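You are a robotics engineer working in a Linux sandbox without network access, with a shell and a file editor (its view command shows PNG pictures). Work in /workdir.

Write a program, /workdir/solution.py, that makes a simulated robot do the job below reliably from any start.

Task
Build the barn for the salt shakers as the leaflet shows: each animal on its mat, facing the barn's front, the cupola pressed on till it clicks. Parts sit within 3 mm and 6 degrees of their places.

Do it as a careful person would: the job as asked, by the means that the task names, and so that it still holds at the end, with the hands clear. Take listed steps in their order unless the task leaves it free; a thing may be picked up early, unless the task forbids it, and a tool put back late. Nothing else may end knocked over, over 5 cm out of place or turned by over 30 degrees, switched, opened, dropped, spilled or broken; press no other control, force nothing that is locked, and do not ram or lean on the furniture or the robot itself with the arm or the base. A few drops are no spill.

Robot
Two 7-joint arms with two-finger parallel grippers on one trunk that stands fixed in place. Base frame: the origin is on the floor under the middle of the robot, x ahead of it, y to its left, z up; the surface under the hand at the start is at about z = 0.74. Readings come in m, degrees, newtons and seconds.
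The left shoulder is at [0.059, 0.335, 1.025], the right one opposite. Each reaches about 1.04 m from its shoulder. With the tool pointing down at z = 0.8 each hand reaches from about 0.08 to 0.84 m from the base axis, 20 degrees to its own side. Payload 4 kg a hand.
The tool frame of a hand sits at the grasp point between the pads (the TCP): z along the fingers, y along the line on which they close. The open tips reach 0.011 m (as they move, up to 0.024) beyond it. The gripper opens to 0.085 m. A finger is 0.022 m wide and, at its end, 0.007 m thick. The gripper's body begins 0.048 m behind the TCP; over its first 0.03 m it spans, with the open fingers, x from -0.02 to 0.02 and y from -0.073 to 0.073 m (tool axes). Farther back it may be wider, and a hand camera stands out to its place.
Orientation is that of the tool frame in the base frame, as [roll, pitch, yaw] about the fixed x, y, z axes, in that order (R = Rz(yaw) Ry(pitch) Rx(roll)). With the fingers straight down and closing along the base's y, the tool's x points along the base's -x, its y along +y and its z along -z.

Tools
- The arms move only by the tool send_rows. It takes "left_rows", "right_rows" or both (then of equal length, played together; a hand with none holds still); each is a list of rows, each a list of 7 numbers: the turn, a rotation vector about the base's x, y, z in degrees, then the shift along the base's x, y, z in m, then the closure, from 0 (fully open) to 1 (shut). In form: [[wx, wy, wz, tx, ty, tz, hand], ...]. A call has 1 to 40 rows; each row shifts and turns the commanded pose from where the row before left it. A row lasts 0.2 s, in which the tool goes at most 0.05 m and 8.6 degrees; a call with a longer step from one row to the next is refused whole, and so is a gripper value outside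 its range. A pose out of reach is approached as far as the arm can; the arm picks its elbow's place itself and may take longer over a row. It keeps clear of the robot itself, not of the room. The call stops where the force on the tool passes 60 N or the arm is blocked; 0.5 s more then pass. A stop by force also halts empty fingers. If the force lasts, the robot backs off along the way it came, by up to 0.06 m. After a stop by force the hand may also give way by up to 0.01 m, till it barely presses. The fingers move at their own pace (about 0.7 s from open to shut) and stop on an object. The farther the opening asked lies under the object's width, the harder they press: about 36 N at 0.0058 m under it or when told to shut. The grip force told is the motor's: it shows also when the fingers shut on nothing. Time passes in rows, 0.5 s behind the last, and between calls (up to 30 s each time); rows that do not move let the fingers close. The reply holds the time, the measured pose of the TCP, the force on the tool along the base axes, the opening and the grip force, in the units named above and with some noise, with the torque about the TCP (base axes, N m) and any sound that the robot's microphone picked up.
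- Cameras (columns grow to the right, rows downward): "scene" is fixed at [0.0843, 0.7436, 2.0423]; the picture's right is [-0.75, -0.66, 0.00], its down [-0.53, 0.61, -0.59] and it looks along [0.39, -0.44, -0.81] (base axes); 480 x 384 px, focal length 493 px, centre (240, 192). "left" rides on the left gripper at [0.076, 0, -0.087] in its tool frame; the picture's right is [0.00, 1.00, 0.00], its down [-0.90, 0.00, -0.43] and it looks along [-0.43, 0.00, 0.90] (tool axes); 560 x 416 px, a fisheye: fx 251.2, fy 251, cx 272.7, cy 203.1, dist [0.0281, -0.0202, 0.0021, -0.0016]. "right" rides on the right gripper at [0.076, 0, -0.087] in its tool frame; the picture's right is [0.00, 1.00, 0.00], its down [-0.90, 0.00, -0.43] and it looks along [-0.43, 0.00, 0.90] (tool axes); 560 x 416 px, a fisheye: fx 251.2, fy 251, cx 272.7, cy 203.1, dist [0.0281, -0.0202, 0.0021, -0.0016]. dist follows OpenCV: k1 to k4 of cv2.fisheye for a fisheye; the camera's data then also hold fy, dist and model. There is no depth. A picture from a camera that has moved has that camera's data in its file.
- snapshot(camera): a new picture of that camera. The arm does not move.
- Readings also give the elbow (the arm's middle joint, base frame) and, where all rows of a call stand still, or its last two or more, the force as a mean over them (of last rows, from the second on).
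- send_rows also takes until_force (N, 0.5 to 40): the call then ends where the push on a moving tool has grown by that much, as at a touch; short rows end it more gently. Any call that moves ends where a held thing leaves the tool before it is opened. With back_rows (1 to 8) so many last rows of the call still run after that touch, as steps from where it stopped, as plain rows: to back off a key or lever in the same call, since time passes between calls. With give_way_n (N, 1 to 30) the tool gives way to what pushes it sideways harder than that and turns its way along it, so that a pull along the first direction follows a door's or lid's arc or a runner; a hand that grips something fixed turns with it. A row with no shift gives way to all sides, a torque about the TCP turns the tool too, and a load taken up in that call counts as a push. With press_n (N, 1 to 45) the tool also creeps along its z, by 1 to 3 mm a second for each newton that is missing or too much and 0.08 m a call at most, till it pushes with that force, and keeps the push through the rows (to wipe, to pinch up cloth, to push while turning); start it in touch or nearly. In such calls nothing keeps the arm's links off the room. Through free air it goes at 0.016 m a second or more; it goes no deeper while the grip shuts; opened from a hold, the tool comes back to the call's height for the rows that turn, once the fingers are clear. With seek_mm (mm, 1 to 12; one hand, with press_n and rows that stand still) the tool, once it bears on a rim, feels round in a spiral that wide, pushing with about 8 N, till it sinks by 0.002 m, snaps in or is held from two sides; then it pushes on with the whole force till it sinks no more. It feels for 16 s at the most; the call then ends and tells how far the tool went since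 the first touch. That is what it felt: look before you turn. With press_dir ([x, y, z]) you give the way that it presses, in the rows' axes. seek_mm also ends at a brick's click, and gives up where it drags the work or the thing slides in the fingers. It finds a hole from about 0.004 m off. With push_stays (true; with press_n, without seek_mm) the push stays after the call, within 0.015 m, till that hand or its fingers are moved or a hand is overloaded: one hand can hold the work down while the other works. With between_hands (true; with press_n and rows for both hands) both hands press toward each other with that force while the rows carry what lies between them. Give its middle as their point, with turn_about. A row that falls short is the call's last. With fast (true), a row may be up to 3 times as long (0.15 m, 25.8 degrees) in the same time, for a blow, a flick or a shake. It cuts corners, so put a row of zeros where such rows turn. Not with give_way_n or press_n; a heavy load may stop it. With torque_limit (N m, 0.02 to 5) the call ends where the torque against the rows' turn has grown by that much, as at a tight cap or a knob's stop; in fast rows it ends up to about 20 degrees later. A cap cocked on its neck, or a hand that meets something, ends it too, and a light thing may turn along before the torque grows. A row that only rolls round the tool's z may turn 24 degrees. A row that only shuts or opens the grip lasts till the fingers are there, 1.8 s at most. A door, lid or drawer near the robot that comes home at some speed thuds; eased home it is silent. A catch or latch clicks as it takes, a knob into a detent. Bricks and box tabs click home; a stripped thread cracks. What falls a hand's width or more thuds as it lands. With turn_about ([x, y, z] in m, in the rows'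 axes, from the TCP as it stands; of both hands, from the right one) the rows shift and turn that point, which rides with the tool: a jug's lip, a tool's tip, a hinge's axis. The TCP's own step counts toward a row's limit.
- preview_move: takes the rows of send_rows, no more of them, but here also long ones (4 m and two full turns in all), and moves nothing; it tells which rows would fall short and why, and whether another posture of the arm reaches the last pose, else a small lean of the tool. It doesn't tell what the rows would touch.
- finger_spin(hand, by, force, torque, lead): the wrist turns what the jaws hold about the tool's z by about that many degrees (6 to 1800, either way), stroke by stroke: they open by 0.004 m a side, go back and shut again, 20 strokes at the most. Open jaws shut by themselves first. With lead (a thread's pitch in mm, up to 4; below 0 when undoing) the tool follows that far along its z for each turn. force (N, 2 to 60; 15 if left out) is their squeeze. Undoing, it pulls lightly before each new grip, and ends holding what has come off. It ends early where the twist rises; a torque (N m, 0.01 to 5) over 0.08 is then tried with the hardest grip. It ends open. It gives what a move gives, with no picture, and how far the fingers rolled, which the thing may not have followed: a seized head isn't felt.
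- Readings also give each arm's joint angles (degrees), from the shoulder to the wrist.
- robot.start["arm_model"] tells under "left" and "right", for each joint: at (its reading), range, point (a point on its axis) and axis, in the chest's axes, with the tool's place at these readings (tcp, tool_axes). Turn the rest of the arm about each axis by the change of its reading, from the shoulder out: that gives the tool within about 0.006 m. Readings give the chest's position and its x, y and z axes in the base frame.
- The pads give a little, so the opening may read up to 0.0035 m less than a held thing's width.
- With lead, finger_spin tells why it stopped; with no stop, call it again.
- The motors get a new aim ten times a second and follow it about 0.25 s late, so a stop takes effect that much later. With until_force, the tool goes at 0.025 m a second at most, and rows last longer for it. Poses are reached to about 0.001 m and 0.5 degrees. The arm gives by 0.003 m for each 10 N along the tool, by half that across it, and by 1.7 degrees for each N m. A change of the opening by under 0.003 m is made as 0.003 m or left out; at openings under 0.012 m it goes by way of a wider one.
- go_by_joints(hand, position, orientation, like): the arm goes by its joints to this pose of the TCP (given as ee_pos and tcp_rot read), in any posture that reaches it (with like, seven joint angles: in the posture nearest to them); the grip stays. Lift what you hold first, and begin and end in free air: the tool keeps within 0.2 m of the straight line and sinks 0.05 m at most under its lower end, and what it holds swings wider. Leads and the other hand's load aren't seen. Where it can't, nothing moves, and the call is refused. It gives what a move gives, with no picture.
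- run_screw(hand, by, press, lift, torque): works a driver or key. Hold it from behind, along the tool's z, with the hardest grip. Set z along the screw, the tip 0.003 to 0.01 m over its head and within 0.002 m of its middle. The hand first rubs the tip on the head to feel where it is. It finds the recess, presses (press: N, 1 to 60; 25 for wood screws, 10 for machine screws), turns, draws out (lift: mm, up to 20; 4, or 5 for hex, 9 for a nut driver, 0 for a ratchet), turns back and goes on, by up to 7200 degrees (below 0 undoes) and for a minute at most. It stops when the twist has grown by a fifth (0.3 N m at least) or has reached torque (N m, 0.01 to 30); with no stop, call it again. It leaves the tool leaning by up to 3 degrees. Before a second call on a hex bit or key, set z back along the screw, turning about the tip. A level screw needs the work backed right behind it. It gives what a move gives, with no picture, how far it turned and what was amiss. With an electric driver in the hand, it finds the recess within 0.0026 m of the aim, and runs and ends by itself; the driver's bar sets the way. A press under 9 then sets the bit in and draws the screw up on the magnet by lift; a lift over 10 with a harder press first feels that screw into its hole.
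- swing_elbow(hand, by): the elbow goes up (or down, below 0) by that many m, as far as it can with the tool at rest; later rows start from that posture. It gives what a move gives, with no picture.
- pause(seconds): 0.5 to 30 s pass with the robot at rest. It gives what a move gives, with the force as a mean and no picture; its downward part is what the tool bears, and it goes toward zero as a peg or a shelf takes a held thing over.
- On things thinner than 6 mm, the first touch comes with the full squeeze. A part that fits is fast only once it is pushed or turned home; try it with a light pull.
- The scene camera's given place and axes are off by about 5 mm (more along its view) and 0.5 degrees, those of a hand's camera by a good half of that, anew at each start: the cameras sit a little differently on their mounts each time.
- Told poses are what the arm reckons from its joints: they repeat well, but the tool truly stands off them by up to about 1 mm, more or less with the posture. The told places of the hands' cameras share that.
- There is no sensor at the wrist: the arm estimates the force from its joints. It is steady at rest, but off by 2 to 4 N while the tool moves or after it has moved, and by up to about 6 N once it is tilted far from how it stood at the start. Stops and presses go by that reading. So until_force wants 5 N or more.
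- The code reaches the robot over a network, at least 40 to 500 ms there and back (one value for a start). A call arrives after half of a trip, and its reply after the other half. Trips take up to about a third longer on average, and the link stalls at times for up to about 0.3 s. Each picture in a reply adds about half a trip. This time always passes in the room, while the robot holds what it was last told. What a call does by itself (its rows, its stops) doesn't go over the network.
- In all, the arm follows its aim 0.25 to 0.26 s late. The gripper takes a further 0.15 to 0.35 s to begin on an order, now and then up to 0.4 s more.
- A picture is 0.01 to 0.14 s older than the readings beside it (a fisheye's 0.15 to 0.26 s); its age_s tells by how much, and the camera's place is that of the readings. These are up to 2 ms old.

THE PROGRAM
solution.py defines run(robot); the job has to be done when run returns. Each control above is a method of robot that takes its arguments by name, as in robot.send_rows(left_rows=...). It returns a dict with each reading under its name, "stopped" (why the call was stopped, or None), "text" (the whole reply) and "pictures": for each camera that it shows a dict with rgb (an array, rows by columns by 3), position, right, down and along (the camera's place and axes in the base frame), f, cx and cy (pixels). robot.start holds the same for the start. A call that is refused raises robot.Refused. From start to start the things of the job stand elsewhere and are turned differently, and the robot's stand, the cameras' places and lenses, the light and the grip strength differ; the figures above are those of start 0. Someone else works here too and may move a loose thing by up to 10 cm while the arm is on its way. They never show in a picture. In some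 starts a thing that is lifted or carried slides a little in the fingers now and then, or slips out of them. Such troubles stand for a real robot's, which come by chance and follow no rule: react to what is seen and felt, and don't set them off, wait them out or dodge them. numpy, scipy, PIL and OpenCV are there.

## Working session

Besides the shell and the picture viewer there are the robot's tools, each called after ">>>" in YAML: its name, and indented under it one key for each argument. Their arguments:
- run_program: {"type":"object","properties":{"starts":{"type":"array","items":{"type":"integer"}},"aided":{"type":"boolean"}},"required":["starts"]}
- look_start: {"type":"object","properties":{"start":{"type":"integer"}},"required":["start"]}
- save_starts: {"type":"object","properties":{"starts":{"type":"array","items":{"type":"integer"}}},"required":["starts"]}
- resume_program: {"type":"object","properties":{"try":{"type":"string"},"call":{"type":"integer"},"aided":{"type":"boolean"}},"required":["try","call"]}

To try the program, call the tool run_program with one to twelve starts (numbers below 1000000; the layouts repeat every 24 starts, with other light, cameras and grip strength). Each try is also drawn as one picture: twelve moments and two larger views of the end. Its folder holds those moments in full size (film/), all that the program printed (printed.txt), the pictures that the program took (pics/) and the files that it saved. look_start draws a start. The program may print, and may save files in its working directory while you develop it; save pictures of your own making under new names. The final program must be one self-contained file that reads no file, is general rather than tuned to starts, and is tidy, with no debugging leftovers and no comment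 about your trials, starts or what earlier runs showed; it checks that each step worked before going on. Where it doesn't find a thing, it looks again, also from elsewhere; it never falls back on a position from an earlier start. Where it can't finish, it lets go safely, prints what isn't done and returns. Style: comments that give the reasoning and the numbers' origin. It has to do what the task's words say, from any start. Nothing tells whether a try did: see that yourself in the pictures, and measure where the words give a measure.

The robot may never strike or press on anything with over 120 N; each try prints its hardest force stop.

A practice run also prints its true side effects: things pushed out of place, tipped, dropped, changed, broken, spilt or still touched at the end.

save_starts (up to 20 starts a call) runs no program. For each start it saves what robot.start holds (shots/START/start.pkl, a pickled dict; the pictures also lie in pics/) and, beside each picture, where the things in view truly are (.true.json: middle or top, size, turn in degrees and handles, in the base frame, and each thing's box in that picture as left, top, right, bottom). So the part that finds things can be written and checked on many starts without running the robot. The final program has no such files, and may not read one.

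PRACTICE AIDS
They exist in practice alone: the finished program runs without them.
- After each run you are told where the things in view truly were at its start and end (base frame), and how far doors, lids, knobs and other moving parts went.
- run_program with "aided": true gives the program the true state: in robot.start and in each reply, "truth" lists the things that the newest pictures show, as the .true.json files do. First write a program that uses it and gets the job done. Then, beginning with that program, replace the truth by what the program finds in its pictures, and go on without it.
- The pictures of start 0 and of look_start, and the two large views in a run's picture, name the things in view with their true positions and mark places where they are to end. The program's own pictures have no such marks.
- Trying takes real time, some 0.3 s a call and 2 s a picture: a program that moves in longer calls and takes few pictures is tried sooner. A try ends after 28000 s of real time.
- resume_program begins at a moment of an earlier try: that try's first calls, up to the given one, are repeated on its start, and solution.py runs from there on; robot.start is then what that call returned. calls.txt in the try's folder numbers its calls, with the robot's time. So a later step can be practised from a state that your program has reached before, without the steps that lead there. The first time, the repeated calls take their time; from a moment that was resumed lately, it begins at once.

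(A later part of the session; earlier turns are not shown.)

```bash
cd /workdir && ls && wc -l src/*.py && cat build.py
```

```text
build.py
dev
mont.py
pics
runs
shots
solution.py
src
src_v1
start0
t.py
t2.py
v
   259 src/a_geometry.py
   220 src/b_shapes.py
   256 src/c_vision.py
   129 src/d_search.py
   229 src/e_arm.py
   298 src/f_grasps.py
   264 src/g_scene.py
   421 src/h_handling.py
   314 src/i_task.py
  2390 total
"python build.py [dev [stop=NAME] [test=NAME] [resume=RUN:KEY[:k]]]"
import sys,glob,pickle,base64
s=''.join(open(f).read() for f in sorted(glob.glob('/workdir/src/*.py')))
a=dict(x.split('=') for x in sys.argv[2:])
if sys.argv[1:2]==['dev']:
    o=open('/workdir/dev/overlay.py').read()
    if 'stop' in a: o=o.replace('_STOP = None','_STOP = %r'%a['stop'])
    if 'drops' in a: o=o.replace('_DROPS = None','_DROPS = '+a['drops'])
    if 'test' in a: o=o.replace('_TEST = None','_TEST = %r'%open('/workdir/dev/test_%s.py'%a['test']).read())
    if 'resume' in a:
        run,key,*k=a['resume'].split(':'); c=pickle.load(open(f'/workdir/runs/{run}/dev.pkl','rb'))['ckpt']
        item=[i for i in c.items() if i[0][1]==key][int(k[0]) if k else 0]; print('resume at call',item[0][0])
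        o=o.replace('_RESUME = None','_RESUME = %r'%base64.b64encode(pickle.dumps(item)).decode())
    s+=o
open('/workdir/solution.py','w').write(s); compile(s,'solution.py','exec'); print(len(s.splitlines()),'lines')
```

```bash
cd /workdir && cat src/i_task.py
```

```text
# ----------------------------------------------------------------------------
# The job.
# ----------------------------------------------------------------------------

Step = collections.namedtuple("Step", "support places")


def step(support, x, y, z, yaws=(0,)):
    return Step(support, [pose(x, y, z, yaw) for yaw in yaws])


LOFT_Z = WALL_HIGH + LOFT_THICK
EITHER_WAY, CROSSWISE, ANY_WAY = (0, 180), (90, -90), range(0, 360, 20)
# The leaflet's steps in their order: what a part stands on, its place in the base's
# frame (x to the right seen from the front, y to the back) and the yaws that fit.
STEPS = {"back wall": step("base", 0, BACK_Y, 0),
         "right end wall": step("base", SIDE, MAT_Y, 0, CROSSWISE),
         "left end wall": step("base", -SIDE, MAT_Y, 0, CROSSWISE),
         "cow": step("base", -STALL, MAT_Y, 0),
         "pig": step("base", 0, MAT_Y, 0),
         "rabbit": step("base", STALL, MAT_Y, 0),
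         "right divider": step("base", STALL / 2, MAT_Y, 0, CROSSWISE),
         "left divider": step("base", -STALL / 2, MAT_Y, 0, CROSSWISE),
         "right gate": step("base", STALL, GATE_Y, 0),
         "middle gate": step("base", 0, GATE_Y, 0),
         "left gate": step("base", -STALL, GATE_Y, 0),
         "loft": step("base", 0, MAT_Y, LOFT_Z, EITHER_WAY),
         "gable": step("loft", 0, MAT_Y + LOFT_SLOT_Y, LOFT_Z),
         "hen": step("loft", -LOFT_MAT, MAT_Y, LOFT_Z),
         "owl": step("loft", LOFT_MAT, MAT_Y, LOFT_Z),
         "rail": step("loft", 0, MAT_Y - LOFT_SLOT_Y, LOFT_Z),
         "roof": step("loft", 0, MAT_Y, LOFT_Z, EITHER_WAY),
         "cupola": step("roof", 0, MAT_Y, LOFT_Z + PLINTH, ANY_WAY),
         "vane": step("cupola", 0, MAT_Y, LOFT_Z + PLINTH + CUPOLA_HIGH)}

# The animals that each of these parts shuts in.
SHUT_IN = {"loft": ("cow", "pig", "rabbit"), "roof": ("hen", "owl")}

TOLERANCE = (3, 6)          # from the task
BARN = Shape(box(296, 132, (-20, 130), RED))        # the room that the barn will take near the table
EASY = 2.8                  # the cost of a carry up to which no better way is looked for


def after(name):
    return list(STEPS)[list(STEPS).index(name) + 1:]


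def in_the_way(name, T, site):
    return not Room([(BARN, site)]).clears([(SHAPES[name], T)], ELBOW_ROOM)


def handy(hands, scene, name, T, site):
    """Whether a thing at T is out of the way, and can be fetched with ease when the barn has grown up to its turn."""
    if in_the_way(name, T, site):
        return False
    before = [part for part in STEPS if part not in (name, *after(name))]
    built = [(BASE, site), *((SHAPES[part], site @ STEPS[part].places[0]) for part in before)]
    # The vane only has to be picked up: the other hand takes it from there.
    goals = [T] if name == "vane" else [site @ place for place in STEPS[name].places]
    plan = Carry(hands, name, T, goals, Room([TABLE, *built, *scene.things([name, "base", *before])])).direct()
    return plan is not None and plan.cost < EASY


def parkings(hands, scene, name, site):
    """For one free spot after another, the poses in which a small thing would be handy there."""
    x0, y0, _ = scene.poses[name][:3, 3]
    spots = sorted(scene.spots(22, [name], [(BARN, site)]), key=lambda spot: spot[0] + math.hypot(spot[1] - x0, spot[2] - y0) / 400)
    for _, x, y in spots[:30]:
        places = [pose(x, y, yaw=heading(site) + turn) @ RESTS[name] for turn in (0, 90, 180, 270)]
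        yield from filter(None, [[T for T in places if handy(hands, scene, name, T, site)]])


def sites(scene):
    """Places to build at, best first: facing the robot, where both hands reach all of the barn, with little to clear away."""
    here, fixed = scene.poses["base"], Room(scene.things(("base", *SMALL)))
    small = [Room([(SHAPES[name], scene.poses[name])]) for name in SMALL if name in scene.poses]
    rated = []
    for site in [here, *(pose(x, y, here[2, 3], yaw) for x in range(470, 671, 20) for y in range(-100, 101, 15)
                         for yaw in range(-120, -59, 10))]:
        x, y, turn = site[0, 3], site[1, 3], wrap(heading(site) + 90)
        cost = ((x - 560) / 55) ** 2 + (y / 70) ** 2 + (turn / 25) ** 2 + (site is not here)
        gap = fixed.gap([(BARN, site)], 40) if cost < 7 else 0
        if gap > 12:
            crowd = sum(not thing.clears([(BARN, site)], ELBOW_ROOM) for thing in small)
            rated.append((cost + ((40 - gap) / 15) ** 2 + 0.6 * crowd, len(rated), site))
    kept = []
    for _, _, site in sorted(rated):
        if not any(within(site, other, 40, 25) for other in kept):
            kept.append(site)
    return kept


def plan_site(hands, scene):
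    """Where to build, and which small things are to wait where."""
    for site in sites(scene)[:8]:
        future, moves = scene.copy(), []
        for name in SMALL:
            if name not in future.poses or future.fallen(name) or handy(hands, future, name, future.poses[name], site):
                continue
            for places in parkings(hands, future, name, site):
                plan = Carry(hands, name, future.poses[name], places, future.room([name])).direct()
                if plan and plan.cost < EASY:
                    future.add(name, places[plan.goal])
                    moves.append((name, places[plan.goal]))
                    break
            if in_the_way(name, future.poses[name], site):
                break
        else:
            return site, moves
    raise Setback("there is no room to build the barn within reach")


class Builder(Handler):
    """Each step is passed over once it is done, so that after a setback the job is simply begun again."""

    def __init__(self, robot):
        super().__init__(robot)
        self.job, self.done = None, set()
        self.stowings = collections.Counter()

    def survey(self):
        for hand in self.hands:
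            hand.move(raised(hand.aim, max(hand.arm.home[2, 3] - hand.aim[2, 3], 1)), 40)
        for hand in self.hands:
            self.unfold(hand)
        pictures = self.overview()
        for name in RESTS:
            centre, reach = TABLE_MIDDLE, 800
            if name == "leaflet" and "rack" in self.scene.poses:
                # It is only in the way where it stands close behind the rack; farther off, the table's edges mimic it.
                centre, reach = apply(self.scene.poses["rack"], (0, 330, 0))[:2], 300
            if name not in self.scene.poses:
                seen, T = self.scene.search(name, pictures, centre, reach)
                if seen >= THERE:
                    self.scene.enter(name, T)
        # A small thing may be hidden behind another for now, but these are too large for that.
        for name in ("rack", "base", "loft", "roof"):
            if name not in self.scene.poses:
                raise Setback(f"the {name} is nowhere to be seen")

    def lay_base(self):
        """Clear a site and bring the base there, with a halt on the way if one hand cannot do it in one go."""
        scene = self.scene
        site, moves = plan_site(self.hands, scene)
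        if site is scene.poses["base"]:
            site = None
        for name, place in moves:
            self.carry(name, lambda: [place])
        if site is None:
            return
        room = scene.room(["base"])
        if Carry(self.hands, "base", scene.poses["base"], [site], room).direct() is None:
            halts = [pose(x, y, site[2, 3], yaw) for x in (560, 600, 640, 700) for y in (-40, 0, 40) for yaw in range(0, 360, 20)]
            halts = [T for T in halts if room.clears([(BASE, raised(T, 20))], 15)]
            self.carry("base", lambda: halts)
        self.carry("base", lambda: [site])

    def nearest_place(self, name):
        """The place of a part that is nearest to where it is, and how far off it is, as a share of the tolerance."""
        base, T, middle = self.scene.poses["base"], self.scene.poses[name], pose(*SHAPES[name].middle)
        places = [base @ place for place in STEPS[name].places]
        if name == "cupola":
            places = [places[0] @ pose(yaw=heading(inv(places[0]) @ T))]
        return min(((place, max(np.divide(apart(place @ middle, T @ middle), TOLERANCE))) for place in places), key=lambda p: p[1])

    def in_place(self, name):
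        """Tabs leave no play, but an animal or the vane is set again unless it is right by more than the
        measuring errs (1 mm, 2 degrees). After three tries a near miss is left, and told at the end."""
        tries = self.deliveries[name, STEPS[name].support]
        limit = 2.5 if tries >= 3 else 0.67 if tries < 2 and name in (*ANIMALS, "vane") else 1
        return name in self.scene.poses and self.nearest_place(name)[1] <= limit

    def stow(self, name):
        """Bring a part to where it can wait and be fetched well: to its slots in the rack, or onto free table. Tell whether that could be done."""
        scene = self.scene
        if name in RACK_PLACES:
            support, options = "rack", [lambda: [scene.rack_place(name)]]
        else:
            support, options = None, (places.copy for places in itertools.islice(parkings(self.hands, scene, name, scene.poses["base"]), 0, 12, 4))
        for goals in options if self.stowings[name] < 3 else ():
            plan = self.plan(name, goals())
            if plan:
                self.stowings[name] += 1
                self.carry(name, goals, support, plan)
                return True
        return False

    def height(self, name):
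        return apply(self.scene.poses[name], SHAPES[name].middle)[2]

    def strays(self, names):
        """Of these parts, the topmost first, those that are knocked out of their slots or have got in the barn's way."""
        poses = self.scene.poses
        return sorted((name for name in names if name in poses and not self.scene.supports[name] and (
            name in RACK_PLACES or name in SMALL and in_the_way(name, poses[name], poses["base"]))), key=self.height, reverse=True)

    def hindrances(self, name):
        """What to stow if a part has no way to its place: strays, the part itself, and then later plates that already stand there."""
        scene, site = self.scene, self.scene.poses["base"]
        yield from self.strays(after(name))
        if scene.fallen(name) and name in (*SMALL, *RACK_PLACES) or name in SMALL and not handy(self.hands, scene, name, scene.poses[name], site):
            yield name
        yield from (part for part in reversed(after(name)) if part in RACK_PLACES and scene.supports[part] == STEPS[part].support
                    and any(within(scene.poses[part], T, 70, 181) for T in (scene.poses[name], site @ STEPS[name].places[0])))

    def audit(self, names):
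        """See that some animals have not been brushed since they were set; look closer at any that seems to have moved."""
        poses = self.scene.poses
        pictures = self.look_round([(SHAPES[name], poses[name]) for name in names], 2)
        for name in names:
            earlier = inv(poses["base"]) @ poses[name]
            self.inspect(name, pictures)
            if within(poses["base"] @ earlier, poses[name], 1.5, 3):
                poses[name] = poses["base"] @ earlier
            else:
                self.inspect(name, self.look_round([(SHAPES[name], poses[name])], 2))
            if not self.in_place(name):
                raise Setback(f"the {name} has been pushed out of its place")

    def fit_in(self, name):
        scene, (support, places) = self.scene, STEPS[name]

        def goals():
            return [scene.poses["base"] @ place for place in places]
        if name not in scene.poses:
            self.find(name)
        if not self.in_place(name):
            for stray in self.strays(after(name)):
                if not scene.fallen(name) or self.height(stray) > self.height(name):
                    self.stow(stray)
            if name in SHUT_IN:
                self.audit(SHUT_IN[name])
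            while not (plan := self.plan(name, goals())):
                if not any(map(self.stow, self.hindrances(name))):
                    raise Missing(name, "has no grasp that takes it to its place")
            self.carry(name, goals, support, plan)
        if not self.in_place(name):
            raise Setback(f"the {name} is not quite in its place")
        place, error = self.nearest_place(name)
        scene.supports[name] = support
        if error <= 1 and name not in (*ANIMALS, "vane"):
            scene.poses[name] = place       # its slots hold it more exactly than it can be measured

    def click_on(self):
        """Press the cupola over its peg's catch. That takes some 20 N, at which it
        would slide in a grip, so the shut fingertips push on its top."""
        def tool(yaw, lean):
            # Leaning, the tips push with the outer edge of one finger, which is 6.6 thick.
            top = pose(*apply(self.scene.poses["cupola"], (0, 0, CUPOLA_HIGH)), yaw, roll=lean)
            return top @ pose(y=6.6 * np.sign(lean), z=tip_reach(0)) @ DOWN

        def cost(hand, stance):
            return effort(hand.arm, tool(*stance)) + abs(stance[1]) / 25 + apart(hand.aim, tool(*stance))[1] / 500
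        stances = itertools.product(range(0, 360, 30), range(-24, 25, 6))
        hand, stance = min(itertools.product(self.hands, stances), key=lambda option: cost(*option))
        self.rest(self.other(hand))
        self.travel(hand, raised(tool(*stance), 25), 0)
        self.confirm("cupola", [self.picture(hand)])
        clicks = self.link.clicks
        hand.move(raised(tool(*stance), 10), 5)
        hand.feel(between(hand.aim, raised(tool(*stance), -3), 2, 2))
        for force in (30, 38, 45):
            hand.press(force)
            if self.link.clicks > clicks:
                break
        else:
            print("The cupola was pressed on with 45 N, but no click was heard.")
        # The push leaves the commanded pose up to 30 under the tool.
        hand.send(between(hand.aim, raised(hand.aim, 50), 5, 2))
        hand.aim = hand.pose

    def once(self, job, work):
        self.job = job
        if job not in self.done:
            work()
            self.done.add(job)

    def assemble(self):
        self.once("search for the parts", self.survey)
        self.once("base", self.lay_base)
        for name in STEPS:
            self.job = name
            self.fit_in(name)
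            if name == "cupola":
                self.once("cupola's click", self.click_on)

    def build(self):
        setback, setbacks = None, collections.Counter()
        while setbacks[self.job] < 10:
            try:
                if setback:
                    self.recover(setback)
                self.assemble()
                break
            except Setback as new:
                print(f"Setback with the {self.job}: {new}.")
                setback = new
                setbacks[self.job] += 1
        for hand in self.hands:
            with contextlib.suppress(Setback):
                if hand.load:
                    self.set_down(hand)
        for hand in self.hands:
            with contextlib.suppress(Setback):
                self.withdraw(hand)
        left = [name for name in STEPS if "base" not in self.scene.poses or name not in self.scene.poses
                or self.nearest_place(name)[1] > 1] + ["cupola's click"] * ("cupola's click" not in self.done)
        print("Not done: the " + ", the ".join(left) + "." if left else "The barn is built.")


def run(robot):
    Builder(robot).build()
```

```bash
cd /workdir && cat src/h_handling.py
```

```text
# ----------------------------------------------------------------------------
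# Looking: the hands as movers of their cameras.
# ----------------------------------------------------------------------------

ARM_GAP = 45                    # between the two arms


class Looker:
    def __init__(self, robot):
        self.link = Link(robot)
        self.hands = [Hand(self.link, side) for side in ("left", "right")]
        self.scene = Scene()

    def other(self, hand):
        return self.hands[hand is self.hands[0]]

    def loads(self):
        return [(SHAPES[hand.load], hand.pose @ hand.held) for hand in self.hands if hand.load]

    def travel(self, hand, goal, opening=None):
        """Take a hand to a pose by the lowest clear way. A load comes down by feel, and stays short if it meets something."""
        other = self.other(hand)
        body = hand.body if opening is None else functools.partial(hand.body, width=opening)
        room = Room([TABLE, *self.scene.things(), *other.body(other.aim)])
        routes = (hand.arm.route(hand.aim, goal, body, room, gap, hand.read("joint angles")[6])
                  for gap in ((LOADED_GAP, CRUISE_GAP) if hand.load else (CRUISE_GAP,)))
        up, across, down = next(filter(None, routes), (None,) * 3)
        if up is None:
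            raise Setback(f"there is no clear way for the {hand.side} hand")
        if opening is not None:
            hand.opening = opening
        # Two still rows at each corner, which the arm would otherwise cut.
        path = up + up[-1:] * 2 + across
        if hand.load and down:
            hand.follow(path or [hand.aim])
            if hand.feel(between(hand.aim, goal, 5, 2)):
                hand.move(raised(hand.aim, 10), 5)
        else:
            hand.follow([*path, *path[-1:] * 2 * bool(down), *down[:-1], goal])

    def rest(self, hand):
        """An idle hand waits at its home, so that the arms never cross."""
        if not hand.load and apart(hand.aim, hand.arm.home)[0] > 5:
            self.travel(hand, hand.arm.home, OPEN)

    def picture(self, hand, shot=None):
        picture, other = hand.picture(shot), self.other(hand)
        picture.riders += bare_hand(other.pose, other.width)
        return picture

    def look(self, hand, targets, unlike=(), keep_off=()):
        """A picture of some things from a good place, or None where the hand has none. The
        hand stays on its own side of the other one, which may move through `keep_off`."""
        other, arm, body = self.other(hand), hand.arm, functools.partial(hand.body, width=OPEN)
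        limbs = [*other.body(other.aim), *keep_off]
        hiders = [thing for thing in self.scene.things() + bare_hand(other.aim, other.width)
                  if not any(thing[1] is T for _, T in targets)]
        room, apart_from = Room([TABLE, *self.scene.things(), *targets, *limbs]), Room(limbs)

        def allowed(tool):
            aside = arm.sign * (arm.wrist(tool) + arm.shoulder - other.arm.wrist(other.aim) - other.arm.shoulder)[1]
            return aside > 130 and room.clears(body(tool), 28) and apart_from.clears(body(tool), ARM_GAP)
        for tool in viewpoints(hand, targets, hiders, unlike, allowed):
            if tool is hand.aim and hand.opening == OPEN:
                return self.picture(hand)
            if arm.route(tool, arm.home, body, room, CRUISE_GAP):
                with contextlib.suppress(Setback):
                    self.travel(hand, tool, OPEN)
                    return self.picture(hand)
        return None

    def both_views(self, hand, targets, keep_off=()):
        """Pictures of some things from this hand where it is, and from the other one."""
        second = self.look(self.other(hand), targets, [(hand.pose @ hand.mount)[:3, 3]], keep_off)
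        return [self.picture(hand)] + ([second] if second else [])

    def look_round(self, targets, count, pictures=()):
        """These pictures and more of some things, from new sides, by whichever hands are free: first the nearer one."""
        pictures, side = list(pictures), np.mean(bounds(targets), axis=0)[1]
        count += len(pictures)
        near, far = sorted(self.hands, key=lambda hand: -hand.arm.sign * side)
        for hand in (near, near, far, near, far):
            if not hand.load and len(pictures) < count:
                self.rest(self.other(hand))
                pictures += filter(None, [self.look(hand, targets, [picture.camera[:3, 3] for picture in pictures])])
        return pictures

    def overview(self):
        """Pictures of the whole table. The first ones also tell how the cameras sit."""
        pictures = []
        for hand in self.hands:
            self.rest(self.other(hand))
            shots = []
            for x, y, z, yaw, lean in SURVEY[hand.side]:
                tool = pose(x, y * hand.arm.sign, z, pitch=-lean) @ pose(yaw=yaw) @ DOWN
                if self.scene.room().clears(hand.body(tool, OPEN), CRUISE_GAP):
                    self.travel(hand, tool, OPEN)
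                    shots.append(hand.snapshot())
            if hand.mount is MOUNT:
                hand.calibrate(shots)
            pictures += [hand.picture(shot) for shot in shots]
        return pictures

    def find(self, name):
        """Look for a thing round where it was, then from yet other sides, and failing that, all over the table."""
        scene, pictures = self.scene, []
        if name in scene.poses:
            x, y, _ = apply(scene.poses[name], SHAPES[name].middle)
            # It may have been moved by 100 or toppled by its own length, or else it has rolled.
            for count, reach in ((3, 140), (2, 230)):
                spot, taken = Shape(box(1.35 * reach, 1.35 * reach, (0, 50), RED)), len(pictures)
                pictures = self.look_round([(spot, pose(x, y, TABLE_Z))], count, pictures)
                pictures += [self.picture(hand) for hand in self.hands if hand.load and not taken]
                for picture in pictures[taken:]:
                    picture.riders += self.loads()
                if scene.take_stock(name, pictures, reach):
                    return
        if self.loads() or not scene.locate(name, self.overview(), TABLE_MIDDLE, 800):
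            raise Missing(name, "is nowhere to be seen")

    def confirm(self, name, pictures, loads=()):
        """Make sure from close pictures that a thing is where it is thought to be, and correct that place."""
        foot = self.scene.foot(name)
        if not self.scene.refit(foot, pictures, loads):
            raise Missing(foot, "is not where it was")
        if name != foot and not self.scene.shows(name, pictures):
            raise Missing(name, "is not where it was")

    def measure(self, name, guesses, pictures, support, freedom, axes):
        """The presence and pose of a thing that is not in the scene, as measured from a support."""
        thing, scene = [(SHAPES[name], np.eye(4))], self.scene
        # The thing comes first: it hides part of its support, and its edges must not be taken for the support's.
        rough = [fit(thing, guess, pictures, scene.things(), freedom, axes, levels=(5, 3, 1.7)) for guess in guesses]
        guess = max(rough, key=lambda found: found.score).pose
        if support:
            self.confirm(scene.foot(support), pictures, placed(thing, guess))
            scene.align(support, pictures, placed(thing, guess))
        T = fit(thing, guess, pictures, scene.things(), freedom, axes, levels=(1.7, 1)).pose
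        return presence(placed(thing, T), pictures, scene.things()), T


# ----------------------------------------------------------------------------
# Handling: pick and place, with the other hand's camera as a second eye.
# ----------------------------------------------------------------------------

IN_HAND = (4, 2, 4, 4, 7, 4)    # how far a thing may sit from where it was aimed at, in the tool's axes
IN_FLAT_GRIP = (4, 1, 4, 0, 7, 0)       # flat faces can only slide along the pads
AT_REST = (3, 3, 2, 3, 3, 6)    # and from where it was let go
SEATED = 2.5                    # a part that stops higher than this over its place stands on something

# A carry under way: `goal` tells the thing's place, which moves with what is seen of its support.
Errand = collections.namedtuple("Errand", "name plan goal support")


class Handler(Looker):
    def __init__(self, robot):
        super().__init__(robot)
        self.errand, self.hitches = None, 0             # the carry under way, and the setbacks that it has had
        self.deliveries = collections.Counter()
        self.tried = collections.defaultdict(list)      # grasps with which a thing did not get to its place

    def plan(self, name, goals):
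        """How to carry a thing to one of some goals: with one hand if possible, and not by a grasp that has failed."""
        scene, shape = self.scene, SHAPES[name]
        grasps = [grasp._replace(cost=grasp.cost + 0.5 * sum(within(grasp.tool, tool, 8, 25) for tool in self.tried[name]))
                  for grasp in GRASPS[shape] + (spare_grasps(shape) if scene.fallen(name) else [])]
        carry = Carry(self.hands, name, scene.poses[name], goals, scene.room([name]), grasps)
        return carry.direct() or carry.relayed(list(scene.spots(60, [name])))

    def approach(self, name, hand, grasp):
        """Bring the open hand before a thing and look at it; tell how to go in."""
        scene = self.scene
        way = access(name, scene.poses[name], grasp, scene.room([name]))
        self.rest(self.other(hand))
        self.travel(hand, scene.poses[name] @ grasp.ready() @ pose(z=-way.retreat), way.opening)
        pictures = [self.picture(hand)]
        self.confirm(name, pictures)
        # The open hand spans 73 to either side, so small things close by have to be known well, too.
        for other, T in scene.poses.items():
            if other != name and other in SMALL and not scene.supports[other] and within(T, scene.poses[name], 100, 181):
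                scene.refit(other, pictures, levels=(3, 1.7))
        way = access(name, scene.poses[name], grasp, scene.room([name]))
        if way is None:
            raise Setback(f"there is less room for the fingers at the {name} than there seemed to be")
        return way

    def grip(self, name, where, hand, grasp, way):
        """Go in and close on a thing; back out again if that does not look or feel as it should."""
        outside, thing = hand.aim, where()
        ready = thing @ grasp.ready()
        hand.opening = way.opening
        hand.move(ready @ pose(z=-way.retreat), 8)
        try:
            if hand.feel(between(hand.aim, ready, 5, 2)):
                raise Missing(name, "has something in the fingers' way")
            # Someone may have moved it since the last look. The fingers tell that of a thing
            # that stands alone, but in a rack they might close on its neighbour.
            if name in self.scene.poses and (grasp.felt or self.scene.supports[name]):
                self.confirm(self.scene.foot(name), [self.picture(hand)])
            if grasp.felt:
                thing = where()
                hand.move(thing @ grasp.ready(), 2)
                hand.feel(between(hand.aim, thing @ grasp.ready(-5), 2, 2))
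                up = thing[:3, :3] @ grasp.up
                if (hand.pose - thing @ grasp.tool)[:3, 3] @ up > 3.5:
                    raise Setback(f"the fingers did not get down beside the {name}")
                # The fingers grow longer as they close.
                hand.send([shifted(hand.aim, up * (0.4 + tip_rise(grasp.width) - tip_rise(way.opening)))])
            hand.open_to(0)
            if grasp.settled:
                thing, grasp = thing @ grasp.tool @ inv(grasp.settled.tool), grasp.settled
            # The pads give, so that a held thing reads up to 3.5 too narrow.
            if not max(grasp.width - 6, 1.2) < hand.width < grasp.width + 5:
                raise Missing(name, f"let the fingers close to {hand.width:.0f} mm, not to {grasp.width:.0f}")
        except Setback:
            hand.open_to(way.opening)
            hand.send([*between(hand.aim, ready, 5, 2), *between(ready, outside, 12, 4)])
            raise
        hand.load, hand.grasp = name, grasp._replace(tool=frame(apply(inv(thing), hand.pose[:3, 3]), grasp.tool[:3, :3]))

    def take(self, name, hand, grasp):
        self.tried[name].append(grasp.tool)
        self.grip(name, lambda: self.scene.poses[name], hand, grasp, self.approach(name, hand, grasp))
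        support = self.scene.supports[name]
        self.scene.remove(name)
        # The heaviest part weighs 5 N; one that takes 20 is caught on something.
        if hand.feel(between(hand.aim, raised(hand.aim, CLEAR), 4, 2), force=20):
            self.release(hand, support)
            raise Missing(name, "did not come up")

    def measure_load(self, hand, pictures, support):
        """Find how the load sits in the fingers, in which it may have slid down or swung; tell whether it was seen."""
        name, tool = hand.load, hand.pose
        flat = name not in (*ANIMALS, "cupola") and not hand.grasp.felt and hand.width < 35
        pads = tool @ pose(z=tip_reach(hand.width) - 10)
        slid = [raised(tool @ hand.held, -by) for by in (0, 7, 14)]
        swung = [pads @ pose(pitch=by) @ inv(pads) @ T for by in (-40, -25, -12, 12, 25, 40) for T in slid[:2]]

        def measured(guesses):
            return self.measure(name, guesses, pictures, support, IN_FLAT_GRIP if flat else IN_HAND, tool[:3, :3])
        seen, T = measured(slid)
        if seen < 0.55:
            seen, T = likeliest([(seen + 0.1, T), measured(swung)])
        # The fingers prove that it is there, and in the hand's shadow its presence can be as low as 0.25.
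        if seen > 0.3:
            hand.grasp = hand.grasp._replace(tool=inv(T) @ tool)
        return seen > 0.3

    def hand_over(self, plan):
        giver, taker, grasp = plan.hand, plan.then.hand, plan.then.grasp
        name = giver.load

        def where():
            return giver.pose @ giver.held

        def way_in():
            way = access(name, where(), grasp, Room(bare_hand(giver.pose, giver.width)))
            if way is None:
                raise Setback(f"the {name} sits so in the fingers that the other hand cannot take it")
            return way
        self.rest(taker)
        self.travel(giver, plan.meeting @ inv(giver.held))
        way = way_in()
        self.travel(taker, where() @ grasp.tool @ pose(z=-way.retreat), way.opening)
        # If a glare hides it, it is taken as the giver has felt it.
        self.measure_load(giver, [self.picture(hand) for hand in (giver, taker)], None)
        self.grip(name, where, taker, grasp, way_in())
        self.let_go(giver, giver.grasp._replace(up=None), Room(bare_hand(taker.pose, taker.width)))
        self.rest(giver)

    def line_up(self, hand, goal, support):
        """Hold the load over its goal, as both cameras see it. Returns the tool's pose for the goal."""
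        name = hand.load
        self.travel(hand, hover(name, goal(), self.scene.room()) @ inv(hand.held))
        for _ in range(4):
            before = goal() @ inv(hand.held)
            later = hand.body(before) + hand.body(before @ pose(z=-70), OPEN) + hand.body(before @ pose(z=-120), OPEN)
            if not self.measure_load(hand, self.both_views(hand, self.loads(), later), support) and support:
                raise Setback(f"the {name} is not to be seen in the fingers")
            tool = goal() @ inv(hand.held)
            hand.move(raised(tool, HOVER), 3)
            # A small correction is made to within the arm's 0.5 mm; a larger one is looked at again.
            if within(before, tool, 4, 4) or not support:
                return tool
        raise Setback(f"the {name} does not stay put in the fingers")

    def lower(self, hand, tool, support):
        """Let the load down into its place; tell whether it got there. The arm gives by 0.3 mm for each
        newton, so aiming 1.5 too deep seats a tab with 5 N. An animal would only be pushed askew by that."""
        name, low = hand.load, raised(tool, CLEAR - 2)
        hand.feel([*between(hand.aim, low, 4, 2), *between(low, raised(tool, -0.5 if name in ANIMALS else -1.5), 2, 2)], force=8)
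        # A tab or stem that catches on its hole's rim stops up to 13 too high.
        if SEATED < hand.pose[2, 3] - tool[2, 3] < 14 and support and name not in ANIMALS:
            hand.press(12, seek_mm=3)
        return hand.pose[2, 3] - tool[2, 3] < SEATED

    def let_go(self, hand, grasp, room):
        """Open the fingers no more than needed, and draw them back."""
        thing = hand.pose @ hand.held
        way = access(hand.load, thing, grasp, room) or Access(min(max(grasp.width + 7, 13), OPEN), 0, 70)
        hand.load = None
        hand.open_to(way.opening)
        free = shifted(hand.aim, (thing @ grasp.ready() - thing @ grasp.tool)[:3, 3])
        hand.follow([*between(hand.aim, free, 4, 2), *between(free, free @ pose(z=-way.retreat), 10, 2)])

    def release(self, hand, support):
        room = self.scene.room()
        self.scene.add(hand.load, hand.pose @ hand.held, support)
        self.let_go(hand, hand.grasp, room)

    def place(self, hand, goal, support):
        name = hand.load
        self.rest(self.other(hand))
        for _ in range(3):
            tool = self.line_up(hand, goal, support)
            try:
                if self.lower(hand, tool, support):
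                    if support:         # someone may have moved that since the last look
                        self.confirm(self.scene.foot(support), [self.picture(hand)], self.loads())
                    return self.release(hand, support)
            finally:
                if hand.load:
                    hand.move(raised(tool, HOVER), 4)
        raise Setback(f"the {name} does not go down into its place")

    def inspect(self, name, pictures):
        """Measure where a thing has come to rest."""
        guess, support = self.scene.poses[name], self.scene.supports[name]
        if not support:
            self.scene.move(name, pose(*guess[:2, 3], yaw=heading(guess)) @ RESTS[name])
            return self.confirm(name, pictures)
        self.scene.remove(name)
        try:
            seen, T = self.measure(name, [guess], pictures, support, AT_REST, np.eye(3))
        finally:
            self.scene.add(name, guess, support)
        if seen < THERE:
            raise Missing(name, "is not to be seen where it was put")
        self.scene.poses[name] = T

    def deliver(self):
        """Take what is held to its place, and see how it stands there."""
        name, plan, goal, support = self.errand
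        if plan.then and plan.hand.load:
            self.hand_over(plan)
        hand = (plan.then or plan).hand
        self.place(hand, goal, support)
        self.deliveries[name, support] += 1
        self.tried[name].clear()
        self.inspect(name, self.both_views(hand, [(SHAPES[name], self.scene.poses[name])]))

    def carry(self, name, goals, support=None, plan=None):
        """Bring a thing to one of some goals."""
        plan = plan or self.plan(name, goals())
        if plan is None:
            raise Missing(name, "has no grasp that takes it to its place")
        self.errand, self.hitches = Errand(name, plan, lambda: goals()[plan.goal], support), 0
        self.take(name, plan.hand, plan.grasp)
        self.deliver()

    def set_down(self, hand):
        """Put a load down as it hangs in the fingers: on free table, or where it is if the hand gets to none."""
        name, room = hand.load, Room(self.scene.things())
        low, high = bounds(hand.body(hand.aim)[:3])
        (x0, y0, _), drop = apply(hand.aim @ hand.held, SHAPES[name].middle), low[2] - TABLE_Z
        tools = (shifted(hand.aim, (x - x0, y - y0, HOVER - drop))
                 for _, x, y in sorted(self.scene.spots(40), key=lambda spot: spot[0] + math.hypot(spot[1] - x0, spot[2] - y0) / 100))
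        self.rest(self.other(hand))
        for tool in itertools.islice((T for T in tools if hand.arm.ease(T) > 0.2 and room.clears(hand.body(T, OPEN) + hand.body(T), 25)), 3):
            try:
                self.travel(hand, tool)
                break
            except Missing:
                raise
            except Setback:
                continue
        drop = bounds(hand.body(hand.aim)[:3])[0][2] - TABLE_Z
        hand.feel(between(hand.aim, raised(hand.aim, -drop - 3), 4, 2))
        self.release(hand, None)

    def unfold(self, hand):
        """Raise a hand and take it home by its joints, elbow up."""
        home = hand.arm.home
        hand.send(between(hand.aim, raised(hand.aim, max(home[2, 3] - hand.aim[2, 3], 1)), 40, 8))
        self.link.call("go_by_joints", hand=hand.side, position=(home[:3, 3] / 1000).tolist(), like=hand.arm.joints(home),
                       orientation=Rotation.from_matrix(home[:3, :3]).as_euler("xyz", degrees=True).tolist())
        hand.aim = hand.pose

    def withdraw(self, hand):
        """Take an empty hand home from wherever it is; among things, it rises before it opens."""
        if not self.scene.room().clears(bare_hand(hand.aim, OPEN), 15):
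            start = hand.arm.coordinates(hand.aim)
            hand.send(hand.arm.leg(start, start + (0, 0, 70, 0, 0, 0), 15))
        try:
            self.rest(hand)
        except Setback:
            if not self.other(hand).load:
                self.unfold(hand)

    def recover(self, setback):
        """Learn how things stand after a setback, and get the hands empty: at the load's goal, if that can be done."""
        missing = isinstance(setback, Missing)
        if missing and setback.last is not None:
            self.scene.add(setback.name, setback.last)
        self.link.call("pause", seconds=1)
        for hand in self.hands:
            hand.aim = hand.pose
            hand.check_load()
            if not hand.load:
                self.withdraw(hand)
        if missing and all(hand.load != setback.name for hand in self.hands):
            self.find(setback.name)
        self.hitches += 1
        holder = next((hand for hand in self.hands if hand.load), None)
        if holder and self.hitches <= 3:
            self.deliver()
        elif holder:
            self.set_down(holder)
            raise Missing(self.errand.name, "had to be put down")
```

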